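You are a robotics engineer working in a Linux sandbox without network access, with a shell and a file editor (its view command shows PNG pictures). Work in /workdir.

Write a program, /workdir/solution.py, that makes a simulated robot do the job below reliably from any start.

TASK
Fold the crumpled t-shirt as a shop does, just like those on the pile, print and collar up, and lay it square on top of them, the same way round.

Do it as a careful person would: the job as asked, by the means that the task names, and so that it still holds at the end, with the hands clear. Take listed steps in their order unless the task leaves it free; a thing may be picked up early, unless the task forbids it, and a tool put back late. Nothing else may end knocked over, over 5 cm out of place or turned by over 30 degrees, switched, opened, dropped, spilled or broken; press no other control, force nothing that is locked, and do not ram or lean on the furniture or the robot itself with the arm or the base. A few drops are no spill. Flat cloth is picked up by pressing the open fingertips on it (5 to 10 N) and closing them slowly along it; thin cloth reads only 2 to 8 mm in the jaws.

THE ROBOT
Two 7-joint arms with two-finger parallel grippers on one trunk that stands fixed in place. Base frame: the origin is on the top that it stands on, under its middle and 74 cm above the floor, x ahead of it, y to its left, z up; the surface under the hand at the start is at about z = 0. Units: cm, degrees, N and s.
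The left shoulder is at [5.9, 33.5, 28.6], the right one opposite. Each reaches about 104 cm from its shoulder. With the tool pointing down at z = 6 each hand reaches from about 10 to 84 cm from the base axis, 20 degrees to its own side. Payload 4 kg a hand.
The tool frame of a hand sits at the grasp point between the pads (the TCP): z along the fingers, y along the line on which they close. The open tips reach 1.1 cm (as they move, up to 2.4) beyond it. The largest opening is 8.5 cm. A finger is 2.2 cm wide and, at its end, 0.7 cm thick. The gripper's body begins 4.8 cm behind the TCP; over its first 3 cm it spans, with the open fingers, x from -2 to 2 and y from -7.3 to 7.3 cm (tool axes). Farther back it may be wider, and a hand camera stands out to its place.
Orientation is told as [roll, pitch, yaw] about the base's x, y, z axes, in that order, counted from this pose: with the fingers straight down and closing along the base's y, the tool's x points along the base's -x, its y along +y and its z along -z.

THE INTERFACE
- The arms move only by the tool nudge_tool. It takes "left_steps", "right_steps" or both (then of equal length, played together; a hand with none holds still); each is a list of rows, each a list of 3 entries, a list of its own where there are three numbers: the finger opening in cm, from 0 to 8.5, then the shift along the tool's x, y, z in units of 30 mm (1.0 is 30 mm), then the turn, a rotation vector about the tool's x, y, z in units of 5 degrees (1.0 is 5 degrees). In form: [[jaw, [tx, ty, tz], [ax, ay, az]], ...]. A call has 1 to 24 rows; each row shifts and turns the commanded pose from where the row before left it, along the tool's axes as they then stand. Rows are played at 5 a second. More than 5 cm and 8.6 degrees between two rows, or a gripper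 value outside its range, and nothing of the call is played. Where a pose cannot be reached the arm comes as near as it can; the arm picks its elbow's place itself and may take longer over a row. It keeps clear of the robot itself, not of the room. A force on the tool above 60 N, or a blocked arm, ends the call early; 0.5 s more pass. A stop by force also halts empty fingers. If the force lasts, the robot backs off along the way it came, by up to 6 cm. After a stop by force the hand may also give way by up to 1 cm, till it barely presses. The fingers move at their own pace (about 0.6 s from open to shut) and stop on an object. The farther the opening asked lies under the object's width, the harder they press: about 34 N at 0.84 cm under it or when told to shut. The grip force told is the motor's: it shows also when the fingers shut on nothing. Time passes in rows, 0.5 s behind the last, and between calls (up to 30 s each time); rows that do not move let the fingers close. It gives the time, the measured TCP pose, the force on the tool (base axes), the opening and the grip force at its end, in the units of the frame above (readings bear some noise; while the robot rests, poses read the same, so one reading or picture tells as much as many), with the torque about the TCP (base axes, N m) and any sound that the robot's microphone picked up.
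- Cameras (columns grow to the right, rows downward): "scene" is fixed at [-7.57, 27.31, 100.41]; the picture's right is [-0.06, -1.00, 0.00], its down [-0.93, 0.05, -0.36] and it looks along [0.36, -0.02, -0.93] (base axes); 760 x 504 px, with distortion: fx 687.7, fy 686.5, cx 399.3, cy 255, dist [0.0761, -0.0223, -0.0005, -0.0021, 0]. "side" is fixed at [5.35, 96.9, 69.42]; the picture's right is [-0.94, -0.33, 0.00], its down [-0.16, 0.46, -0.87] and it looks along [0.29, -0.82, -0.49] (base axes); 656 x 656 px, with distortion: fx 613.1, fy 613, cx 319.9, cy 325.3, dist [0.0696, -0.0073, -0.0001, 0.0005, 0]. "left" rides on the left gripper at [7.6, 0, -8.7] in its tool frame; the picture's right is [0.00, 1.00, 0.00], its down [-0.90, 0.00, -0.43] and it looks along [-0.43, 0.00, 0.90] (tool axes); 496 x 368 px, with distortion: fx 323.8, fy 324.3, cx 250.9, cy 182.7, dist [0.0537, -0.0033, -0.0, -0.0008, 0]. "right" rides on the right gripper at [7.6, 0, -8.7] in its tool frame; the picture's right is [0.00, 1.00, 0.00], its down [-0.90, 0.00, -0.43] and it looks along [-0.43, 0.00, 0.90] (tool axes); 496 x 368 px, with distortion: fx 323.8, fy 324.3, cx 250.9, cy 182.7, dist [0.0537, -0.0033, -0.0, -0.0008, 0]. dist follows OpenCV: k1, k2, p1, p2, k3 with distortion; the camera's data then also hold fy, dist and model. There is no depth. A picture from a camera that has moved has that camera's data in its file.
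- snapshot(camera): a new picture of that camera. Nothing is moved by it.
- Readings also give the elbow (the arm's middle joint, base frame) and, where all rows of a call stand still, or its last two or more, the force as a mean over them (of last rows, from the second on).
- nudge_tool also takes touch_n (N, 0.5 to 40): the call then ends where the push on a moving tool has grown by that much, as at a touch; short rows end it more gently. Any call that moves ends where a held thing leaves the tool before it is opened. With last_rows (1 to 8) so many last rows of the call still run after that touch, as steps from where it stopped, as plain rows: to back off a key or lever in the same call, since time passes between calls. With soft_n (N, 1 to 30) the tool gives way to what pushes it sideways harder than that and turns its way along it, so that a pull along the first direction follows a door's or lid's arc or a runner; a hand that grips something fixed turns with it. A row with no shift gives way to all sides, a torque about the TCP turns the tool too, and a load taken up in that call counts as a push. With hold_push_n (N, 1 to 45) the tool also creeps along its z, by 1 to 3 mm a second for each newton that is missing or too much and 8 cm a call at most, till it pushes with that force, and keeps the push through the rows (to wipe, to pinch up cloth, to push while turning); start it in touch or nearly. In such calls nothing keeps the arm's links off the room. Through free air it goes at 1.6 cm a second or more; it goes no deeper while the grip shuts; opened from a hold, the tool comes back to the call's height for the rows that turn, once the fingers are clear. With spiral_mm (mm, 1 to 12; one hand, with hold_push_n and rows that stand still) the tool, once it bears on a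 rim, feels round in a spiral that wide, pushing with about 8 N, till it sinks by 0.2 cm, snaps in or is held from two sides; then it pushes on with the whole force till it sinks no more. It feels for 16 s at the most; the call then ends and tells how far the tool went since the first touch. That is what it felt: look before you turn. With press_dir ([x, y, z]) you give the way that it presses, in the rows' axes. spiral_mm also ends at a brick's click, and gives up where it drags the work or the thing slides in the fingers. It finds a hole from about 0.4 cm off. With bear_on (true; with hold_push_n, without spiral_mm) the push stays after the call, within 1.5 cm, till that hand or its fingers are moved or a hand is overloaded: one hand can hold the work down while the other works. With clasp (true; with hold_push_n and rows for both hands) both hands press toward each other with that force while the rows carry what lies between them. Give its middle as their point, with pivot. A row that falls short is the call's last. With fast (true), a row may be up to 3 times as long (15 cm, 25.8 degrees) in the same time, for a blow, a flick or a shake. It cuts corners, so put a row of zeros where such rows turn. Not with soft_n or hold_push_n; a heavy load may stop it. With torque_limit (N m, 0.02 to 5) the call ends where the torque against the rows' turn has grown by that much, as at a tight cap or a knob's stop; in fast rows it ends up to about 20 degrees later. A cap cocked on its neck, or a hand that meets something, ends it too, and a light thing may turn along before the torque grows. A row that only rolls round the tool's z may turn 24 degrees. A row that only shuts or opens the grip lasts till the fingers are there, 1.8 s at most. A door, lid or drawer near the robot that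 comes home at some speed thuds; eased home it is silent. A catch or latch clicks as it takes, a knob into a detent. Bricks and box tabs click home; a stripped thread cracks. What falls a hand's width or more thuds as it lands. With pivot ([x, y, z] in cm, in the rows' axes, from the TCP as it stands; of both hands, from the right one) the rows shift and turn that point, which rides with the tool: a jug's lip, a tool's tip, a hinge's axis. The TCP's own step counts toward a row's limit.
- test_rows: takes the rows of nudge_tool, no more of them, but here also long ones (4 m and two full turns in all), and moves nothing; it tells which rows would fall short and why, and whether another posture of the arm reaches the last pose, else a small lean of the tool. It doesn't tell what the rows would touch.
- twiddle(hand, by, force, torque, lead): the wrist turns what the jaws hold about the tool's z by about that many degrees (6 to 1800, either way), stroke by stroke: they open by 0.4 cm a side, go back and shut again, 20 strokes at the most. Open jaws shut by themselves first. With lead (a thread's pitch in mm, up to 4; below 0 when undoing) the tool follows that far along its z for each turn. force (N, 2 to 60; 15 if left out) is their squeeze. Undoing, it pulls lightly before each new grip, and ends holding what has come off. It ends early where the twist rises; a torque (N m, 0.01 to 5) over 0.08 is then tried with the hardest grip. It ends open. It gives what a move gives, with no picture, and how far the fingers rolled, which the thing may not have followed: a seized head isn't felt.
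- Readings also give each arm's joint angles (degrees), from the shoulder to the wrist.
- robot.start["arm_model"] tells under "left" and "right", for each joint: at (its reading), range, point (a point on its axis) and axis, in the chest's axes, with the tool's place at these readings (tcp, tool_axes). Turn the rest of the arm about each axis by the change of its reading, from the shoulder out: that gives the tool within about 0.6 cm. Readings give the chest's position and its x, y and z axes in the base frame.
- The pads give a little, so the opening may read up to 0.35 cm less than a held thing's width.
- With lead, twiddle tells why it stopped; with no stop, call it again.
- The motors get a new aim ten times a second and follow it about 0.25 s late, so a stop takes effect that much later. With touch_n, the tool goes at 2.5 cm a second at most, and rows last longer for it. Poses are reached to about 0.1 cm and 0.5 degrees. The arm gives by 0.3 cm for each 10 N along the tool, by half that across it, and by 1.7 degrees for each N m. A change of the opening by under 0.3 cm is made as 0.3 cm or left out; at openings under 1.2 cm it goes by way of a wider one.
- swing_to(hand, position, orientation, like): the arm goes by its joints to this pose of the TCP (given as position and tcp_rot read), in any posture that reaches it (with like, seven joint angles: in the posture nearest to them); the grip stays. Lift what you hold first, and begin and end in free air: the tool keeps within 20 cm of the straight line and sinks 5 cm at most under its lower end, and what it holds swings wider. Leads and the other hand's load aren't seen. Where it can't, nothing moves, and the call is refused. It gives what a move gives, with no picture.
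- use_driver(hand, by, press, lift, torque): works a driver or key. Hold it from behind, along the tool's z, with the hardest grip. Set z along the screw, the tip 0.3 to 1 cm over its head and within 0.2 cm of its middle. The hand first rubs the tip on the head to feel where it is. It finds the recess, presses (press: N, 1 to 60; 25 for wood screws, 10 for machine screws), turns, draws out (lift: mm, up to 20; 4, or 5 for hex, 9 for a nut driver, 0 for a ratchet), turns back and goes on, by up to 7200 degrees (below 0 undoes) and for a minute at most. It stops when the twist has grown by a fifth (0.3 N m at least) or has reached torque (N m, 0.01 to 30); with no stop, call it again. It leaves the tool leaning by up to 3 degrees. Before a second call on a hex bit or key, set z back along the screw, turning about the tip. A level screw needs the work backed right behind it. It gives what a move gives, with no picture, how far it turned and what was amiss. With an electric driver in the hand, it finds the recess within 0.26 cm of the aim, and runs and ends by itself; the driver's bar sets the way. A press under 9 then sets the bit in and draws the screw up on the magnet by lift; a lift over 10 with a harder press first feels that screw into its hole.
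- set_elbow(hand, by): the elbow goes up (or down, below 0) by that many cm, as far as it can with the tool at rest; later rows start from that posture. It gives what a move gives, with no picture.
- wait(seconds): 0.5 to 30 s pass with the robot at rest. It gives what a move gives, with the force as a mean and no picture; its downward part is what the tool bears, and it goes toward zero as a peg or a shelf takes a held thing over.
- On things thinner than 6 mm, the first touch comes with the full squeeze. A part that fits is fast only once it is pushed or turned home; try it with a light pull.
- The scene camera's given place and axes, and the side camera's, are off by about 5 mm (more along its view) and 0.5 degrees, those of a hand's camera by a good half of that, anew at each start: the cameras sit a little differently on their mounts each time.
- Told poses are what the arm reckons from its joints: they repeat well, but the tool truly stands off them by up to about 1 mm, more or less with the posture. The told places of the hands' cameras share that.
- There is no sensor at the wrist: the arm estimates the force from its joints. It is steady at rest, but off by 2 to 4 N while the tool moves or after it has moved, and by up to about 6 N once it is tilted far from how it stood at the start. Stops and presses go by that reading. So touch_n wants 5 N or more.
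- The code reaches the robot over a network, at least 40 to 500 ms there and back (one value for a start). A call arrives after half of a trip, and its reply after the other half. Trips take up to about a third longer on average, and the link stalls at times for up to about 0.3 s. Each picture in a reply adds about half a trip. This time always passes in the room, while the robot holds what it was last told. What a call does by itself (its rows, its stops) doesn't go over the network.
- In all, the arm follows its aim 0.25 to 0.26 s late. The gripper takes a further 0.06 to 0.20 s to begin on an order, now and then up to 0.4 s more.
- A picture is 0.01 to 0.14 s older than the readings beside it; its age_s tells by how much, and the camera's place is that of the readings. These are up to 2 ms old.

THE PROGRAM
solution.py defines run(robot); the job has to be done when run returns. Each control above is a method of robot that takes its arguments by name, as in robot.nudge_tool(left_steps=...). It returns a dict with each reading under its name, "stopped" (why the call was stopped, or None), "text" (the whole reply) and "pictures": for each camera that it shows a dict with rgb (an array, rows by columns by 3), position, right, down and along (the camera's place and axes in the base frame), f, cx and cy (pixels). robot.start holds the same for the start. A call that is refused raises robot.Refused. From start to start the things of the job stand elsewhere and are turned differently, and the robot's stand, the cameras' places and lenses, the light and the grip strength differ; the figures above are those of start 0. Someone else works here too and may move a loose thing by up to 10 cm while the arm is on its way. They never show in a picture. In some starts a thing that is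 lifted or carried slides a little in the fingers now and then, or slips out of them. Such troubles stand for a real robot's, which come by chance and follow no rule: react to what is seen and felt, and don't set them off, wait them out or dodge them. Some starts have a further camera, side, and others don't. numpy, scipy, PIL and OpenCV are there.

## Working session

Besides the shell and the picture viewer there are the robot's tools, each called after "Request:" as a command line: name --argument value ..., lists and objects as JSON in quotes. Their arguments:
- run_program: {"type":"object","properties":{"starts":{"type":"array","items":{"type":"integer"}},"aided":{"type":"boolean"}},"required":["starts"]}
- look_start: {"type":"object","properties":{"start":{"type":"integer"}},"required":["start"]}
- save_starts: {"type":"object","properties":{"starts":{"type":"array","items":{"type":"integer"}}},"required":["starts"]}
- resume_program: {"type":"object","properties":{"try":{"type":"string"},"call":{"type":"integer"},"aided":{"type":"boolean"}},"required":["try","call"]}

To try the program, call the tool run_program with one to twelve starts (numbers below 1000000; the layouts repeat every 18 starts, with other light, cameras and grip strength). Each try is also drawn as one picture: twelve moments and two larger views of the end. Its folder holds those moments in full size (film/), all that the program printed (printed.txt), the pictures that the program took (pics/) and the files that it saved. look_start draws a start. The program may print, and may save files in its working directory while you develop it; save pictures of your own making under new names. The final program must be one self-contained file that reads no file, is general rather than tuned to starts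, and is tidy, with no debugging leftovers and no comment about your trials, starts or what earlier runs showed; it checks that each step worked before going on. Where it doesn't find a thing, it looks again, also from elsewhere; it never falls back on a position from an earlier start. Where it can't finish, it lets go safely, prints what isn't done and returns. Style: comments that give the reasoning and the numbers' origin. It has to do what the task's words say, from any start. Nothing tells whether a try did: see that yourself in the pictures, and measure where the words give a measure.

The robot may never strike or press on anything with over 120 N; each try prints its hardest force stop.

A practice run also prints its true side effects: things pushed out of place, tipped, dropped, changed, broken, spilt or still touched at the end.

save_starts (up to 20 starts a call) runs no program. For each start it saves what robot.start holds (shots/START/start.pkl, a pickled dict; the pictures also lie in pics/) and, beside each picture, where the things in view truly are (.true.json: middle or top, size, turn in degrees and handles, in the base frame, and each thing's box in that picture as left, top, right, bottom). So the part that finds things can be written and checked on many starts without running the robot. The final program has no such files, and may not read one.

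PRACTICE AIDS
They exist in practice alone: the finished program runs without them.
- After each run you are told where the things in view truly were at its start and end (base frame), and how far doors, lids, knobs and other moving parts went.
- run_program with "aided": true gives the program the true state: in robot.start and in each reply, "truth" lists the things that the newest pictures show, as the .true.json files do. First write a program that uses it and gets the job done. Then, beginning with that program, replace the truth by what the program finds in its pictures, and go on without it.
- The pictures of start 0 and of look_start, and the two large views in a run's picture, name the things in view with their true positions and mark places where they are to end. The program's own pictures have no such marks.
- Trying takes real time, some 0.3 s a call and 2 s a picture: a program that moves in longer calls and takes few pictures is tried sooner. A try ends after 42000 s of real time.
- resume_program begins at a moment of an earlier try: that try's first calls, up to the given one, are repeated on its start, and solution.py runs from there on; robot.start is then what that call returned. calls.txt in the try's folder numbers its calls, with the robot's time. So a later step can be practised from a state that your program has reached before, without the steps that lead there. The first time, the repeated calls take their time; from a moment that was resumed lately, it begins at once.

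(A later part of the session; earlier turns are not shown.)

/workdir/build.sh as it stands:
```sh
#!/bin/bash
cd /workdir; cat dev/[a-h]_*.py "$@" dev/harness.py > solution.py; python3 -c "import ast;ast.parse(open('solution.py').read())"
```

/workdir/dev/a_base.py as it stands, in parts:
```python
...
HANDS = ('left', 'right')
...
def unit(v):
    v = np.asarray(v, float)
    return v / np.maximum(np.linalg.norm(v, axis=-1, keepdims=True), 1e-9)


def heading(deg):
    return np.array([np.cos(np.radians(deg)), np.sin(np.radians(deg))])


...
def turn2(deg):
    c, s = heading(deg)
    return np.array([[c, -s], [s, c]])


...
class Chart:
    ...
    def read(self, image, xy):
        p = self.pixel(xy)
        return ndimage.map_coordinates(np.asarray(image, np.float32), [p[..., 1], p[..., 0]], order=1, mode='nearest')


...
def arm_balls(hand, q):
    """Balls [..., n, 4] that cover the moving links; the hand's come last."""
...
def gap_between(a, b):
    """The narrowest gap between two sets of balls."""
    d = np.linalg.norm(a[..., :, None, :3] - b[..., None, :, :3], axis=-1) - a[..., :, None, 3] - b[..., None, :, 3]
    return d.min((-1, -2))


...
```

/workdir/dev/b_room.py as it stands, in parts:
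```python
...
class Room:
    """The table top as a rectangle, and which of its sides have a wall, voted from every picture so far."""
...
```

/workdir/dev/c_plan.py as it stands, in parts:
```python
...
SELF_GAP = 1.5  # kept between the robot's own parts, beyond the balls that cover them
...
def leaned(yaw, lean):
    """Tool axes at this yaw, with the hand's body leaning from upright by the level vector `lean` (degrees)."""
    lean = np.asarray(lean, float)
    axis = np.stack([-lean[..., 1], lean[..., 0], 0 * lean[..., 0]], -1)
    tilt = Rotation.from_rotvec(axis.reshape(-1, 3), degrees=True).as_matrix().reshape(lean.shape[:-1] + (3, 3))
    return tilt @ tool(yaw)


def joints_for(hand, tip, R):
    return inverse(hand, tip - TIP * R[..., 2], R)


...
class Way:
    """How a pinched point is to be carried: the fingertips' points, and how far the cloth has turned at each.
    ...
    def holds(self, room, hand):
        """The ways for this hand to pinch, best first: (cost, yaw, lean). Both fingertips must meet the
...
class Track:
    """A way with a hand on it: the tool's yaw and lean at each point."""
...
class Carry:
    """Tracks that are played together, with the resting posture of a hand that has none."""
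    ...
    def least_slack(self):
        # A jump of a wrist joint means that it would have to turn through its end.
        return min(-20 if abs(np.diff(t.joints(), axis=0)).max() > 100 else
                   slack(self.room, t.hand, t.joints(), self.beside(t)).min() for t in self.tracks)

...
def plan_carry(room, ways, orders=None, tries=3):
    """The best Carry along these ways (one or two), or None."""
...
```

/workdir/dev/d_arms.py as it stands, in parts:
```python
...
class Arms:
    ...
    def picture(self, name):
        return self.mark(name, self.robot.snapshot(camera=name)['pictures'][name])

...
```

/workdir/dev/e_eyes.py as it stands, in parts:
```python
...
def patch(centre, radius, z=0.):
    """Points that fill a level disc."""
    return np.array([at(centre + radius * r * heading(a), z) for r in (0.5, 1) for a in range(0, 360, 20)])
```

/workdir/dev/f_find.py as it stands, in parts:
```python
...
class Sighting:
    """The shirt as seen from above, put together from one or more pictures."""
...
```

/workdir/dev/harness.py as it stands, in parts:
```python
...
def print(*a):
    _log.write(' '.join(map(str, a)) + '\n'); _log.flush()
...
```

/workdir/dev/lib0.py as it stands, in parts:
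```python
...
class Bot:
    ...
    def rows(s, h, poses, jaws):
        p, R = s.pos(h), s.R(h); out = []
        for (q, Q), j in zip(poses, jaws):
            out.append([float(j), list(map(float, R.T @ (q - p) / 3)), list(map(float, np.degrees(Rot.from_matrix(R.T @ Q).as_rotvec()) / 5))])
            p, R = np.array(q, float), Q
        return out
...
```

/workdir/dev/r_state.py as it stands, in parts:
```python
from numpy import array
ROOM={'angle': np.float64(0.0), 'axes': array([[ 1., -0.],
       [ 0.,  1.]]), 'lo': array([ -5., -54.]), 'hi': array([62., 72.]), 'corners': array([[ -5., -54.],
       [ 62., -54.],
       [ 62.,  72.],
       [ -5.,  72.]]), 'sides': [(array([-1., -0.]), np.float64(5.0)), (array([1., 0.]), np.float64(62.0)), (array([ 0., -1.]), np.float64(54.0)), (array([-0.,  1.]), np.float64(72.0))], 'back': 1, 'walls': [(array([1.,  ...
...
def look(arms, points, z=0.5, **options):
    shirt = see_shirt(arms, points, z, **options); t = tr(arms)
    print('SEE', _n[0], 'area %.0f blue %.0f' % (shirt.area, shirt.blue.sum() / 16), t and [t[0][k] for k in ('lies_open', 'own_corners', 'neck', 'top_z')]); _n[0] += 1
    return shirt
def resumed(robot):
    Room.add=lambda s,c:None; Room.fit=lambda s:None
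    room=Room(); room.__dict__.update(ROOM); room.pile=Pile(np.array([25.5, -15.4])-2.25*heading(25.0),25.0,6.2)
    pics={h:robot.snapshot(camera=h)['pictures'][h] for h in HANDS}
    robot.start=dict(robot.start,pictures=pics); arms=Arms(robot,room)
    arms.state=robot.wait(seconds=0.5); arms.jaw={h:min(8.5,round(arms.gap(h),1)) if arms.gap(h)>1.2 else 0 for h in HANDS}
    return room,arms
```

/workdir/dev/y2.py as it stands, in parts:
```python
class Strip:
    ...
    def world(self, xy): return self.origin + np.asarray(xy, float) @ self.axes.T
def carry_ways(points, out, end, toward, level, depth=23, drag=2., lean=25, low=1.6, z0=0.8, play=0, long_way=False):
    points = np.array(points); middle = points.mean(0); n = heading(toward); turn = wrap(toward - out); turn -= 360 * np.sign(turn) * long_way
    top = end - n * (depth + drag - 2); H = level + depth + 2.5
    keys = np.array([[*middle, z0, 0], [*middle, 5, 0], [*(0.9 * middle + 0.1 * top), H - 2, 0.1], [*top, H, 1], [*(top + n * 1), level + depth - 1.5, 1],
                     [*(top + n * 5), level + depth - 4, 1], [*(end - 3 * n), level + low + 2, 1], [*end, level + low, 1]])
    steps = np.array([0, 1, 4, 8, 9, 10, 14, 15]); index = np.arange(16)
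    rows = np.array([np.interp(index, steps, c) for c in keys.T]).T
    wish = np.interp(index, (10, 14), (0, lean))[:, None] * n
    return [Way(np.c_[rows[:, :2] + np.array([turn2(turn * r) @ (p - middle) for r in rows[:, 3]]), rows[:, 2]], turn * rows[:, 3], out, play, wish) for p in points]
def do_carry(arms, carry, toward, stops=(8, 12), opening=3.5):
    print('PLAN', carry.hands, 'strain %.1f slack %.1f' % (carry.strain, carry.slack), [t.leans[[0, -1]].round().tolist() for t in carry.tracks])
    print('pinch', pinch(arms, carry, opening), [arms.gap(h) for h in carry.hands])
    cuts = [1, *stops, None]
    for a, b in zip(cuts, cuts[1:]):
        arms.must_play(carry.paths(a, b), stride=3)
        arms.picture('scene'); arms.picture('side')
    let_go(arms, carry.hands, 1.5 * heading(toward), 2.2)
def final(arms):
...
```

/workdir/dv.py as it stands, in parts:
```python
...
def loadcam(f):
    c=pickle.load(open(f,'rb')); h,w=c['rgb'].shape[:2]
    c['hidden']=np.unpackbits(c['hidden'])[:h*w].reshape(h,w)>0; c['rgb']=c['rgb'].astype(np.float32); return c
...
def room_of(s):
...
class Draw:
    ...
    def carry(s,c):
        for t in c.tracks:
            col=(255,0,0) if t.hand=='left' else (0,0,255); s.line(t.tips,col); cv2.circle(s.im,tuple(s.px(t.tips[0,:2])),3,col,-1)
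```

View /workdir/view/a.png

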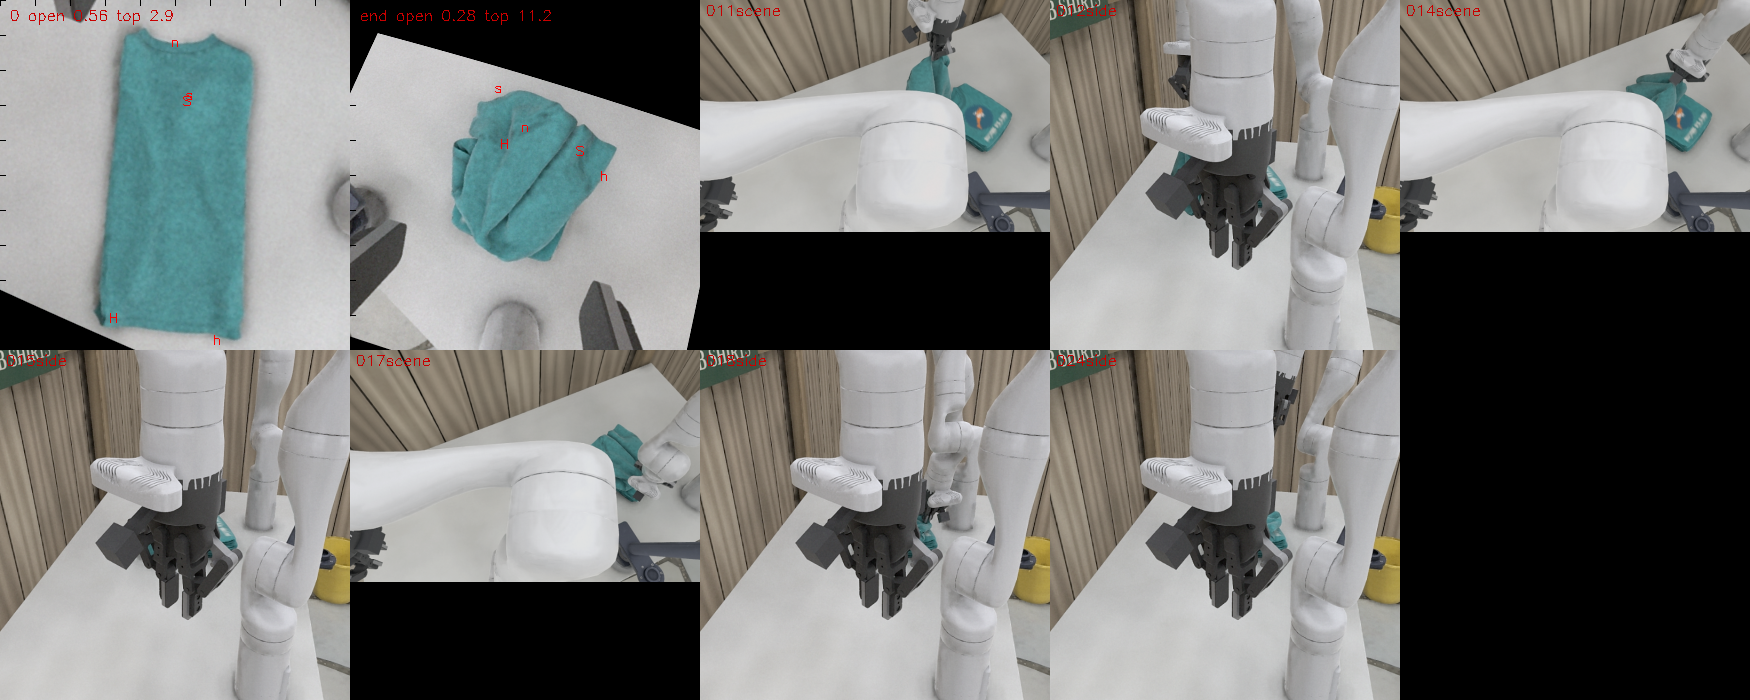

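```bash
cd /workdir
python3 - <<'E'
p='/workdir/dev/y2.py'; s=open(p).read()
s=s.replace("arms.picture('scene'); arms.picture('side')","[arms.picture(h) for h in carry.hands]")
s=s.replace("    arms.picture('side')\n","")
s=s.replace("np.array([turn2(turn * r) @ (p - middle) for r in rows[:, 3]])","np.array([turn2(turn * r) @ (p - middle) * (1 + 0.03 * (i > 0)) for i, r in enumerate(rows[:, 3])])")
open(p,'w').write(s)
E
cat > dev/y3.py <<'E'
def run(robot):
    room, arms = resumed(robot)
    strip = Strip(look(arms, patch(np.array([33., 25.]), 23), 1.), -100)
    ways = carry_ways(strip.world([(-7.3, -22), (7.3, -22)]), strip.collar + 180, np.array([28., 20.]), 180, 0)
    do_carry(arms, plan_carry(room, ways), 180, opening=3.5)
    Strip(look(arms, patch(np.array([38., 20.]), 15), 1.5, heights=(36, 42)), 0)
E
./build.sh dev/r_state.py dev/y2.py dev/y3.py; python3 - <<'E'
from dv import *
exec(open('dev/r_state.py').read()); exec(open('dev/y2.py').read())
room=Room(); room.__dict__.update(ROOM); room.pile=room_of(17)[0].pile; pile=room.pile
c=loadcam(sorted(glob.glob('runs/010_start17/cam*.pkl'))[-1]); strip=Strip(Sighting(room,[c],np.array([33,25.]),1.),-100)
for e,t in(((28,20),180),((28,12),180),((36,28),100),((36,28),80),((30,25),135)):
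    c=plan_carry(room,carry_ways(strip.world([(x,-22) for x in (-7.3,7.3)]), strip.collar + 180, np.array(e,float), t, 0)); print(e,t,c and (c.hands,c.strain,c.slack,[t.leans[[0, -1]].round().tolist() for t in c.tracks]))
E
```

```text
STRIP collar -102.1 width 19.3 length 43.4 taper -3.2 [27.7  5.2]
(28, 20) 180 None
(28, 12) 180 None
(36, 28) 100 None
(36, 28) 80 None
(30, 25) 135 None
```

```bash
cd /workdir && cat > t_c1.py <<'E'
from dv import *
exec(open('dev/r_state.py').read()); exec(open('dev/y2.py').read())
room=Room(); room.__dict__.update(ROOM); room.pile=room_of(17)[0].pile; pile=room.pile
c=loadcam(sorted(glob.glob('runs/010_start17/cam*.pkl'))[-1]); strip=Strip(Sighting(room,[c],np.array([33,25.]),1.),-100)
ways=carry_ways(strip.world([(x,-22) for x in (-7.3,7.3)]), strip.collar + 180, np.array([36,28.]), 80, 0)
for w in ways:
    print(w.tips[0])
    for h in HANDS: print(h,[(round(c,1),round(y),l.round().tolist()) for c,y,l in w.holds(room,h)][:12])
for hands in itertools.permutations(HANDS):
    H=[w.holds(room,h) for h,w in zip(hands,ways)]
    B=[np.array([arm_balls(h,joints_for(h,w.tips[0],leaned(y,l))) for _,y,l in s]) for h,w,s in zip(hands,ways,H)]
    print(hands,(gap_between(B[0][:,None],B[1])-SELF_GAP).max())
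E
python3 t_c1.py | sed 's/np.float64//g'
```

```text
STRIP collar -102.1 width 19.3 length 43.4 taper -3.2 [27.7  5.2]
[39.51570934 25.18752394  0.8       ]
left [((0.0), 168, [-0.0, 0.0]), ((0.1), 168, [8.0, -2.0]), ((0.4), 168, [16.0, -3.0]), ((1.0), 168, [23.0, -5.0]), ((3.3), 168, [31.0, -7.0])]
right [((0.0), 168, [-0.0, 0.0]), ((0.1), 168, [-8.0, 2.0]), ((0.1), 168, [8.0, -2.0]), ((0.2), -12, [0.0, -0.0]), ((0.3), -12, [-8.0, 2.0]), ((0.3), -12, [8.0, -2.0]), ((0.4), 168, [-16.0, 3.0]), ((0.6), -12, [-16.0, 3.0]), ((1.0), 168, [-23.0, 5.0]), ((1.1), -12, [-23.0, 5.0]), ((1.7), 168, [-31.0, 7.0]), ((1.9), -12, [-31.0, 7.0])]
[25.24300585 28.2615986   0.8       ]
left [((0.4), 168, [16.0, -3.0]), ((1.0), 168, [23.0, -5.0]), ((1.7), 168, [31.0, -7.0]), ((2.7), 168, [39.0, -8.0])]
right [((0.0), 168, [-0.0, 0.0]), ((0.0), -12, [0.0, -0.0]), ((0.1), 168, [-8.0, 2.0]), ((0.1), 168, [8.0, -2.0]), ((0.1), -12, [8.0, -2.0]), ((0.4), -12, [16.0, -3.0]), ((0.4), 168, [16.0, -3.0]), ((1.0), 168, [23.0, -5.0]), ((1.0), -12, [23.0, -5.0]), ((1.3), -12, [-8.0, 2.0]), ((1.7), 168, [31.0, -7.0]), ((1.7), -12, [31.0, -7.0])]
('left', 'right') 2.4811767389880686
('right', 'left') -3.3979736648098893
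```

```bash
cd /workdir && cat >> t_c1.py <<'E'
for e,t in(((36,28),80),((38,22),78),((38,20),100),((35,15),135),((35,10),170),((42,30),60)):
  ways=carry_ways(strip.world([(x,-22) for x in (-7.3,7.3)]), strip.collar + 180, np.array(e,float), t, 0)
  H=[w.holds(room,h) for h,w in zip(HANDS,ways)]; best=[]
  for a in H[0]:
    for b in H[1]:
      if gap_between(*[arm_balls(h,joints_for(h,w.tips[0],leaned(y,l))) for h,w,(_,y,l) in zip(HANDS,ways,(a,b))])>SELF_GAP:
        c=Carry(room,[Track(h,w,y,l) for h,w,(_,y,l) in zip(HANDS,ways,(a,b))]); best.append((round(c.slack,1),round(c.least_slack(),1),round(c.strain,1),round(a[1]),round(b[1]),a[2].round().tolist(),b[2].round().tolist()))
  print(e,t,len(best),sorted(best)[::-1][:3])
E
python3 t_c1.py | sed 's/np.float64//g' | tail -6
```

```text
right [((0.0), 168, [-0.0, 0.0]), ((0.1), 168, [-8.0, 2.0]), ((0.1), 168, [8.0, -2.0]), ((0.2), -12, [0.0, -0.0]), ((0.3), -12, [-8.0, 2.0]), ((0.3), -12, [8.0, -2.0]), ((0.4), 168, [-16.0, 3.0]), ((0.6), -12, [-16.0, 3.0]), ((1.0), 168, [-23.0, 5.0]), ((1.1), -12, [-23.0, 5.0]), ((1.7), 168, [-31.0, 7.0]), ((1.9), -12, [-31.0, 7.0])]
[25.24300585 28.2615986   0.8       ]
left [((0.4), 168, [16.0, -3.0]), ((1.0), 168, [23.0, -5.0]), ((1.7), 168, [31.0, -7.0]), ((2.7), 168, [39.0, -8.0])]
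right [((0.0), 168, [-0.0, 0.0]), ((0.0), -12, [0.0, -0.0]), ((0.1), 168, [-8.0, 2.0]), ((0.1), 168, [8.0, -2.0]), ((0.1), -12, [8.0, -2.0]), ((0.4), -12, [16.0, -3.0]), ((0.4), 168, [16.0, -3.0]), ((1.0), 168, [23.0, -5.0]), ((1.0), -12, [23.0, -5.0]), ((1.3), -12, [-8.0, 2.0]), ((1.7), 168, [31.0, -7.0]), ((1.7), -12, [31.0, -7.0])]
('left', 'right') 2.4811767389880686
('right', 'left') -3.3979736648098893Traceback (most recent call last):
  File "/workdir/t_c1.py", line 19, in <module>
    c=Carry(room,[Track(h,w,y,l) for h,w,(_,y,l) in zip(HANDS,ways,(a,b))]); best.append((round(c.slack,1),round(c.least_slack(),1),round(c.strain,1),round(a[1]),round(b[1]),a[2].round().tolist(),b[2].round().tolist()))
                                                                                          ~~~~~^^^^^^^^^^^
TypeError: type numpy.ndarray doesn't define __round__ method
```

```bash
cd /workdir && sed -i 's/round(c.slack,1)/round(float(c.slack),1)/;s/round(c.strain,1)/round(float(c.strain),1)/' t_c1.py; python3 t_c1.py | sed 's/np.float64//g' | tail -6
```

```text
(36, 28) 80 13 [(0.4, (0.7), 1.8, 168, -12, [8.0, -2.0], [8.0, -2.0]), (0.1, (1.0), 2.8, 168, -12, [16.0, -3.0], [8.0, -2.0]), (0.1, (0.2), 3.1, 168, -12, [16.0, -3.0], [16.0, -3.0])]
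(38, 22) 78 13 [(0.4, (0.7), 1.4, 168, -12, [8.0, -2.0], [8.0, -2.0]), (0.1, (0.2), 2.6, 168, -12, [16.0, -3.0], [16.0, -3.0]), (0.1, (0.1), 2.3, 168, -12, [16.0, -3.0], [8.0, -2.0])]
(38, 20) 100 13 [(0.4, (0.7), 1.8, 168, -12, [8.0, -2.0], [8.0, -2.0]), (0.1, (1.1), 2.7, 168, -12, [16.0, -3.0], [8.0, -2.0]), (0.1, (0.2), 3.0, 168, -12, [16.0, -3.0], [16.0, -3.0])]
(35, 15) 135 4 [(-0.2, (0.5), 4.8, 168, 168, [23.0, -5.0], [16.0, -3.0]), (-0.9, (0.2), 8.0, 168, 168, [31.0, -7.0], [16.0, -3.0]), (-1.5, (0.4), 10.0, 168, 168, [23.0, -5.0], [8.0, -2.0])]
(35, 10) 170 4 [(-0.2, (0.4), 5.3, 168, 168, [23.0, -5.0], [16.0, -3.0]), (-0.9, (0.2), 8.5, 168, 168, [31.0, -7.0], [16.0, -3.0]), (-1.5, (0.4), 10.5, 168, 168, [23.0, -5.0], [8.0, -2.0])]
(42, 30) 60 13 [(0.4, (0.7), 3.8, 168, -12, [8.0, -2.0], [8.0, -2.0]), (0.1, (0.9), 4.8, 168, -12, [16.0, -3.0], [8.0, -2.0]), (0.1, (0.2), 5.1, 168, -12, [16.0, -3.0], [16.0, -3.0])]
```

```bash
cd /workdir && cat >> dev/y2.py <<'E'
def best_carry(room, ways):
    out = []
    for hands in itertools.permutations(HANDS, len(ways)):
        for pick in list(itertools.product(*[w.holds(room, h)[:9] for h, w in zip(hands, ways)])):
            if len(ways) == 1 or gap_between(*[arm_balls(h, joints_for(h, w.tips[0], leaned(y, l))) for h, w, (_, y, l) in zip(hands, ways, pick)]) > SELF_GAP:
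                c = Carry(room, [Track(h, w, y, l) for h, w, (_, y, l) in zip(hands, ways, pick)])
                if c.slack > 0: out.append(c)
    return min(out, key=lambda c: c.strain)
E
cat > dev/y3.py <<'E'
def run(robot):
    room, arms = resumed(robot)
    strip = Strip(look(arms, patch(np.array([33., 25.]), 23), 1.), -100)
    ways = carry_ways(strip.world([(-7.3, -22), (7.3, -22)]), strip.collar + 180, np.array([40., 24.]), 100, 0)
    do_carry(arms, best_carry(room, ways), 100, opening=3.5)
    Strip(look(arms, patch(np.array([42., 13.]), 15), 1.5, heights=(36, 42)), -80)
E
./build.sh dev/r_state.py dev/y2.py dev/y3.py
```

```text
(no output)
```

Request:
resume_program --try "010_start17" --call 85 --aided true

```text
start 17: the program ran to its end; ended at 258 s after 24 calls; force stops 0; side effects: none; picture: runs/012_start17/film.png
truly, at the start (base frame, cm): teal t-shirt middle [15.7, 9.0, 2.6], its own corners (two of the hem, then the upper outer ends) [[17.4, 8.0, 0.1], [15.0, 14.3, 0.1], [13.5, 18.2, 0.5], [21.0, 0.6, 0.1]], the middle of its top edge [17.6, 20.3, 0.1], 24% lying open; folded teal t-shirt middle [25.5, -15.4, 5.2], turned -65.0 degrees; folded teal t-shirt middle [25.4, -15.9, 3.1], turned -64.0 degrees; folded teal t-shirt middle [26.2, -16.1, 1.0], turned -67.0 degrees
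truly, at the end (base frame, cm): teal t-shirt middle [41.9, 14.7, 1.3], its own corners (two of the hem, then the upper outer ends) [[29.2, 8.7, 0.2], [56.7, 11.5, 0.2], [49.3, 6.5, 0.1], [30.1, 7.2, 0.1]], the middle of its top edge [42.9, 4.2, 0.4], 39% lying open; folded teal t-shirt middle [25.5, -15.4, 5.2], turned -65.0 degrees; folded teal t-shirt middle [25.4, -15.9, 3.1], turned -64.0 degrees
```

```bash
cd /workdir; python3 show.py 012 17
```

```text
SEE 0 area 811 blue 0 [0.56, [[29.8, 48.3, 0.3], [44.0, 43.0, 0.2], [28.7, 13.1, 1.2], [29.2, 13.8, 0.3]], [29.7, 5.3, 0.2], 2.9]
STRIP collar -102.1 width 19.3 length 43.2 taper -3.2 [27.8  5.4]
PLAN ['left', 'right'] strain 1.7 slack 0.4 [[[8.0, -2.0], [8.0, 24.0]], [[8.0, -2.0], [0.0, 16.0]]]
pinch True [0.24, 0.28]
SEE 1 area 550 blue 0 [0.39, [[29.2, 8.7, 0.2], [56.7, 11.5, 0.2], [49.3, 6.5, 0.1], [30.1, 7.2, 0.1]], [42.9, 4.2, 0.4], 4.6]
STRIP collar -74.2 width 26.4 length 24.3 taper 15.3 [44.6  2.7]
real=170
```

View /workdir/view/a.png

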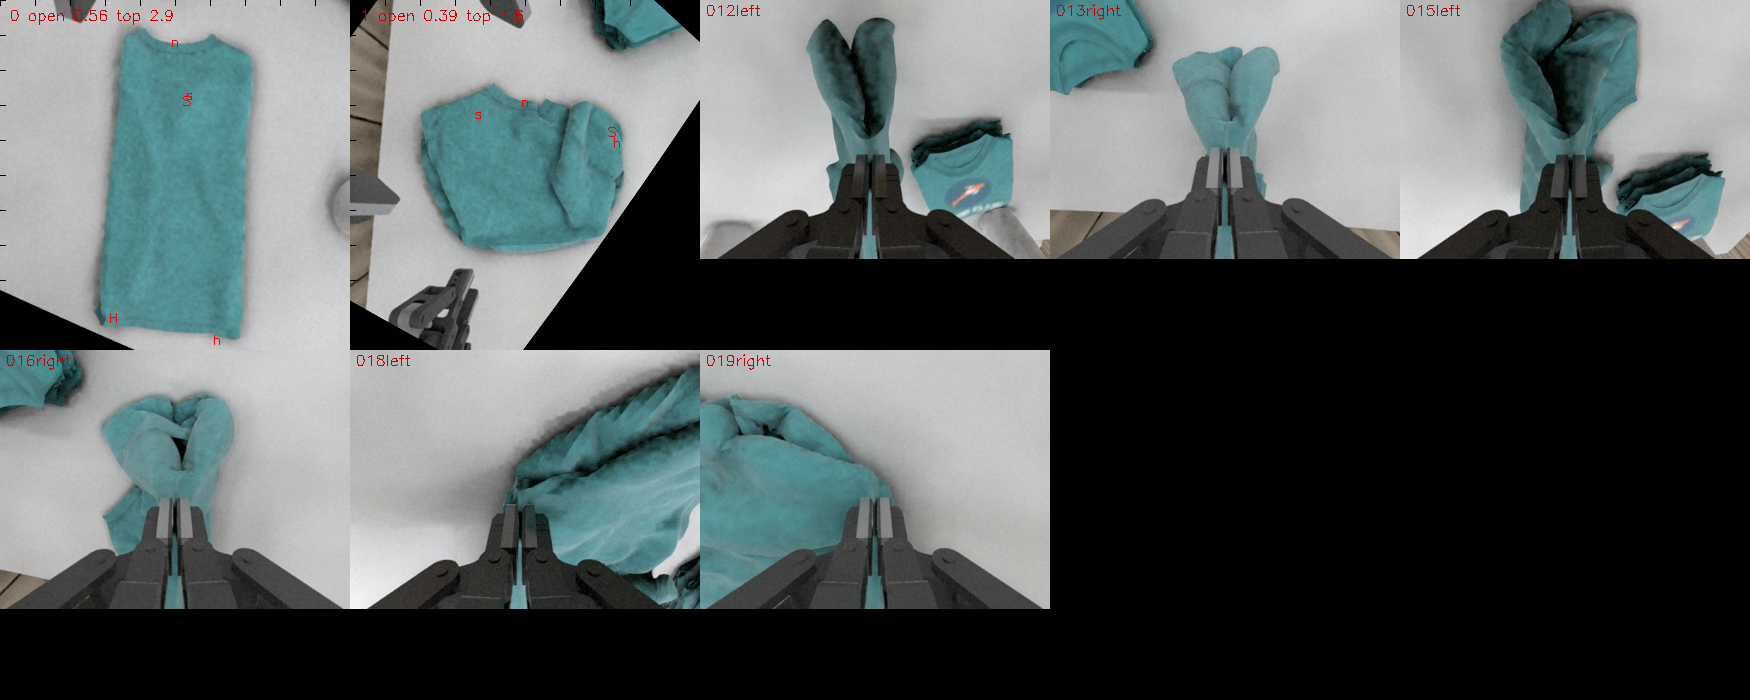

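```bash
cd /workdir
cat >> dev/y2.py <<'E'
def profile_ways(points, out, profile, lean=25, play=0, taut=0.2):
    profile = np.array(profile, float); n = heading(out); k = len(profile)
    wish = np.interp(np.arange(k), (k - 5, k - 2), (0, lean))[:, None] * n
    return [Way(np.c_[p + profile[:, :1] * n + (np.arange(k) > 0)[:, None] * taut * unit(p - np.mean(points, 0)), profile[:, 1]], 0, out, play, wish) for p in points]
E
cat > dev/y3.py <<'E'
PROFILE = [(0, .7), (-1.5, 3.5), (-6, 9), (-11, 14.5), (-6, 14.5), (0, 14), (6, 12.5), (11, 9.5), (14, 6), (16, 3.5), (17, 2)]
def run(robot):
    room, arms = resumed(robot)
    strip = Strip(look(arms, patch(np.array([33., 25.]), 23), 1.), -100)
    ways = profile_ways(strip.world([(-7.3, -22), (7.3, -22)]), strip.collar + 180 - 6, PROFILE)
    do_carry(arms, best_carry(room, ways), strip.collar + 180, stops=(4, 6), opening=4.5)
    Strip(look(arms, patch(np.array([36., 33.]), 15), 1.5, heights=(36, 42)), strip.collar)
E
./build.sh dev/r_state.py dev/y2.py dev/y3.py; python3 - <<'E'
from dv import *
exec(open('dev/r_state.py').read()); exec(open('dev/y2.py').read()); exec(open('dev/y3.py').read())
room=Room(); room.__dict__.update(ROOM); room.pile=room_of(17)[0].pile; pile=room.pile
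c=loadcam(sorted(glob.glob('runs/010_start17/cam*.pkl'))[-1]); strip=Strip(Sighting(room,[c],np.array([33,25.]),1.),-100)
c=best_carry(room,profile_ways(strip.world([(-7.3, -22), (7.3, -22)]), strip.collar + 180-6, PROFILE)); print(c.hands,c.strain,c.slack)
E
```

```text
STRIP collar -102.1 width 19.3 length 43.4 taper -3.2 [27.7  5.2]
['left', 'right'] 6.426044162645976 0.43437757146281797
```

```bash
cd /workdir && ls && wc -l dev/*.py && cat dev/y3.py && cat dev/y2.py
```

```text
big.py
build.sh
dev
dry.py
dv.py
fake.py
geo.py
mkres.py
mont.py
pics
pinches.py
runs
sheet.py
shots
show.py
solution.py
start0
t_c1.py
t_f1.py
t_j1.py
t_l1.py
t_l2.py
t_mask.py
t_p1.py
t_p2.py
t_p3.py
t_pile0.py
t_room.py
t_t1.py
t_w1.py
t_wall.py
tables.pkl
view
  235 dev/a_base.py
  102 dev/b_room.py
  219 dev/c_plan.py
  112 dev/d_arms.py
   64 dev/e_eyes.py
  258 dev/f_find.py
  244 dev/g_cloth.py
  194 dev/h_job.py
   39 dev/harness.py
   69 dev/lib0.py
   22 dev/r_state.py
   11 dev/x1.py
   36 dev/x2.py
   34 dev/x3.py
   24 dev/y1.py
   45 dev/y2.py
    7 dev/y3.py
 1715 total
PROFILE = [(0, .7), (-1.5, 3.5), (-6, 9), (-11, 14.5), (-6, 14.5), (0, 14), (6, 12.5), (11, 9.5), (14, 6), (16, 3.5), (17, 2)]
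def run(robot):
    room, arms = resumed(robot)
    strip = Strip(look(arms, patch(np.array([33., 25.]), 23), 1.), -100)
    ways = profile_ways(strip.world([(-7.3, -22), (7.3, -22)]), strip.collar + 180 - 6, PROFILE)
    do_carry(arms, best_carry(room, ways), strip.collar + 180, stops=(4, 6), opening=4.5)
    Strip(look(arms, patch(np.array([36., 33.]), 15), 1.5, heights=(36, 42)), strip.collar)
class Strip:
    def __init__(self, shirt, collar):
        self.shirt = shirt
        for _ in range(2):
            self.axes = turn2(collar - 90); p = (shirt.outline - shirt.centre) @ self.axes
            lo, hi = p[:, 1].min(), p[:, 1].max(); mid = (p[:, 1] > lo + 3) & (p[:, 1] < hi - 5)
            L = [np.polyfit(p[mid & (s * p[:, 0] > 0), 1], p[mid & (s * p[:, 0] > 0), 0], 1) for s in (-1, 1)]
            collar -= np.degrees(np.mean([l[0] for l in L]))
        self.collar, self.width, self.length = collar, L[1][1] - L[0][1], hi - lo
        self.origin = shirt.centre + np.array([(L[0][1] + L[1][1]) / 2, hi - 1]) @ self.axes.T
        print('STRIP collar %.1f width %.1f length %.1f taper %.1f' % (collar, self.width, self.length, np.degrees(L[1][0] - L[0][0])), self.origin.round(1))
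    def world(self, xy): return self.origin + np.asarray(xy, float) @ self.axes.T
def carry_ways(points, out, end, toward, level, depth=23, drag=2., lean=25, low=1.6, z0=0.8, play=0, long_way=False):
    points = np.array(points); middle = points.mean(0); n = heading(toward); turn = wrap(toward - out); turn -= 360 * np.sign(turn) * long_way
    top = end - n * (depth + drag - 2); H = level + depth + 2.5
    keys = np.array([[*middle, z0, 0], [*middle, 5, 0], [*(0.9 * middle + 0.1 * top), H - 2, 0.1], [*top, H, 1], [*(top + n * 1), level + depth - 1.5, 1],
                     [*(top + n * 5), level + depth - 4, 1], [*(end - 3 * n), level + low + 2, 1], [*end, level + low, 1]])
    steps = np.array([0, 1, 4, 8, 9, 10, 14, 15]); index = np.arange(16)
    rows = np.array([np.interp(index, steps, c) for c in keys.T]).T
    wish = np.interp(index, (10, 14), (0, lean))[:, None] * n
    return [Way(np.c_[rows[:, :2] + np.array([turn2(turn * r) @ (p - middle) * (1 + 0.03 * (i > 0)) for i, r in enumerate(rows[:, 3])]), rows[:, 2]], turn * rows[:, 3], out, play, wish) for p in points]
def do_carry(arms, carry, toward, stops=(8, 12), opening=3.5):
    print('PLAN', carry.hands, 'strain %.1f slack %.1f' % (carry.strain, carry.slack), [t.leans[[0, -1]].round().tolist() for t in carry.tracks])
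    print('pinch', pinch(arms, carry, opening), [arms.gap(h) for h in carry.hands])
    cuts = [1, *stops, None]
    for a, b in zip(cuts, cuts[1:]):
        arms.must_play(carry.paths(a, b), stride=3)
        [arms.picture(h) for h in carry.hands]
    let_go(arms, carry.hands, 1.5 * heading(toward), 2.2)
def final(arms):
    room = arms.room
    look_at(arms, patch(room.pile.centre, 14, room.pile.top + 2), heights=(38, 44))
    print('SEE end', [{k: v for k, v in t.items() if k in ('centre', 'size', 'yaw', 'top_z', 'corners', 'neck')} for t in arms.robot.truth][:2])
def best_carry(room, ways):
    out = []
    for hands in itertools.permutations(HANDS, len(ways)):
        for pick in list(itertools.product(*[w.holds(room, h)[:9] for h, w in zip(hands, ways)])):
            if len(ways) == 1 or gap_between(*[arm_balls(h, joints_for(h, w.tips[0], leaned(y, l))) for h, w, (_, y, l) in zip(hands, ways, pick)]) > SELF_GAP:
                c = Carry(room, [Track(h, w, y, l) for h, w, (_, y, l) in zip(hands, ways, pick)])
                if c.slack > 0: out.append(c)
    return min(out, key=lambda c: c.strain)
def profile_ways(points, out, profile, lean=25, play=0, taut=0.2):
    profile = np.array(profile, float); n = heading(out); k = len(profile)
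    wish = np.interp(np.arange(k), (k - 5, k - 2), (0, lean))[:, None] * n
    return [Way(np.c_[p + profile[:, :1] * n + (np.arange(k) > 0)[:, None] * taut * unit(p - np.mean(points, 0)), profile[:, 1]], 0, out, play, wish) for p in points]
```

Request:
resume_program --try "010_start17" --call 85 --aided true

```text
start 17: the program ran to its end; ended at 263 s after 25 calls; force stops 0; side effects: none; picture: runs/013_start17/film.png
truly, at the start (base frame, cm): teal t-shirt middle [15.7, 9.0, 2.6], its own corners (two of the hem, then the upper outer ends) [[17.4, 8.0, 0.1], [15.0, 14.3, 0.1], [13.5, 18.2, 0.5], [21.0, 0.6, 0.1]], the middle of its top edge [17.6, 20.3, 0.1], 24% lying open; folded teal t-shirt middle [25.5, -15.4, 5.2], turned -65.0 degrees; folded teal t-shirt middle [25.4, -15.9, 3.1], turned -64.0 degrees; folded teal t-shirt middle [26.2, -16.1, 1.0], turned -67.0 degrees
truly, at the end (base frame, cm): teal t-shirt middle [36.1, 35.4, 1.4], its own corners (two of the hem, then the upper outer ends) [[27.8, 35.4, 0.1], [40.8, 33.1, 0.1], [33.8, 30.1, 1.2], [32.9, 30.7, 0.6]], the middle of its top edge [34.8, 23.7, 0.2], 32% lying open
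```

```bash
cd /workdir && python3 show.py 013 17; cat runs/013_start17/printed.txt | tail -20; cat show.py
```

```text
SEE 0 area 812 blue 0 [0.56, [[29.8, 48.3, 0.3], [44.0, 43.0, 0.2], [28.7, 13.1, 1.2], [29.2, 13.8, 0.3]], [29.7, 5.3, 0.2], 2.9]
STRIP collar -102.1 width 19.3 length 43.2 taper -3.3 [27.8  5.4]
PLAN ['left', 'right'] strain 6.5 slack 0.4 [[[8.0, -2.0], [-8.0, 16.0]], [[8.0, -2.0], [-8.0, -24.0]]]
pinch True [0.6, 0.64]
SEE 1 area 454 blue 0 [0.32, [[27.8, 35.4, 0.1], [40.8, 33.1, 0.1], [33.8, 30.1, 1.2], [32.9, 30.7, 0.6]], [34.8, 23.7, 0.2], 3.9]
STRIP collar -106.0 width 20.9 length 23.6 taper 3.2 [32.5 23.5]
real=261
# show.py RUN START [cols]: log digest + top views of each SEE + raw pictures taken in between
from dv import *
from t_t1 import sees
import sys,re
run,s=sys.argv[1:3]; d=f'runs/{run}_start{s}'; ims=[]; raw=[]; last=None; pend=[]
for line in open(d+'/log.txt'):
    m=re.match(r'\s+#(\d+) snapshot',line)
    if m and glob.glob(f'{d}/cam{int(m[1]):03d}.pkl'): pend.append(f'{d}/cam{int(m[1]):03d}.pkl')
    if line.startswith('SEE'):
        c=loadcam(pend.pop()); t=[t for t in c['truth'] if 'neck' in t]; raw+=pend; pend=[]
        if not t: continue
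        t=t[0]; ang=bearing(np.array(t['neck'][:2])-np.array(t['centre'][:2]))
        ch=Chart(t['centre'][:2],25,7,ang-90); im=ch.warp(c,t['centre'][2]+.3,c['rgb'])[0][::-1]; im=(255*(im.clip(0,255)/255)**.75).astype(np.uint8).copy()
        for l,p in zip('hHsSn',t['own_corners']+[t['neck']]):
            u,v=ch.pixel(p[:2]); cv2.putText(im,l,(int(u)-4,ch.n-int(v)+4),0,.45,(255,0,0),1)
        for g in range(0,ch.n,35): im[:6,g]=0; im[g,:6]=0
        cv2.putText(im,f"{line.split()[1]} open {t['lies_open']} top {t['top_z']}",(9,20),0,.5,(200,0,0),1); ims.append(im)
    if not line.startswith('   '): print(line.strip()[:230])
    elif '!!' in line: print(line.strip()[:160])
raw+=pend
if len(sys.argv)>3: raw=[raw[int(i)] for i in sys.argv[3].split(',') if i]
for f in raw:
    c=loadcam(f); im=cv2.resize(c['rgb'],(350,int(350*c['rgb'].shape[0]/c['rgb'].shape[1])),interpolation=cv2.INTER_AREA); im=(255*(im.clip(0,255)/255)**.75).astype(np.uint8).copy()
    cv2.putText(im,f[-7:-4]+c['name'],(5,15),0,.5,(200,0,0),1); ims.append(im)
tile(ims,min(5,len(ims)),'view/a.png'); print(line[:80] if 0 else re.findall(r'real=\d+',open(d+'/log.txt').read())[-1])
```

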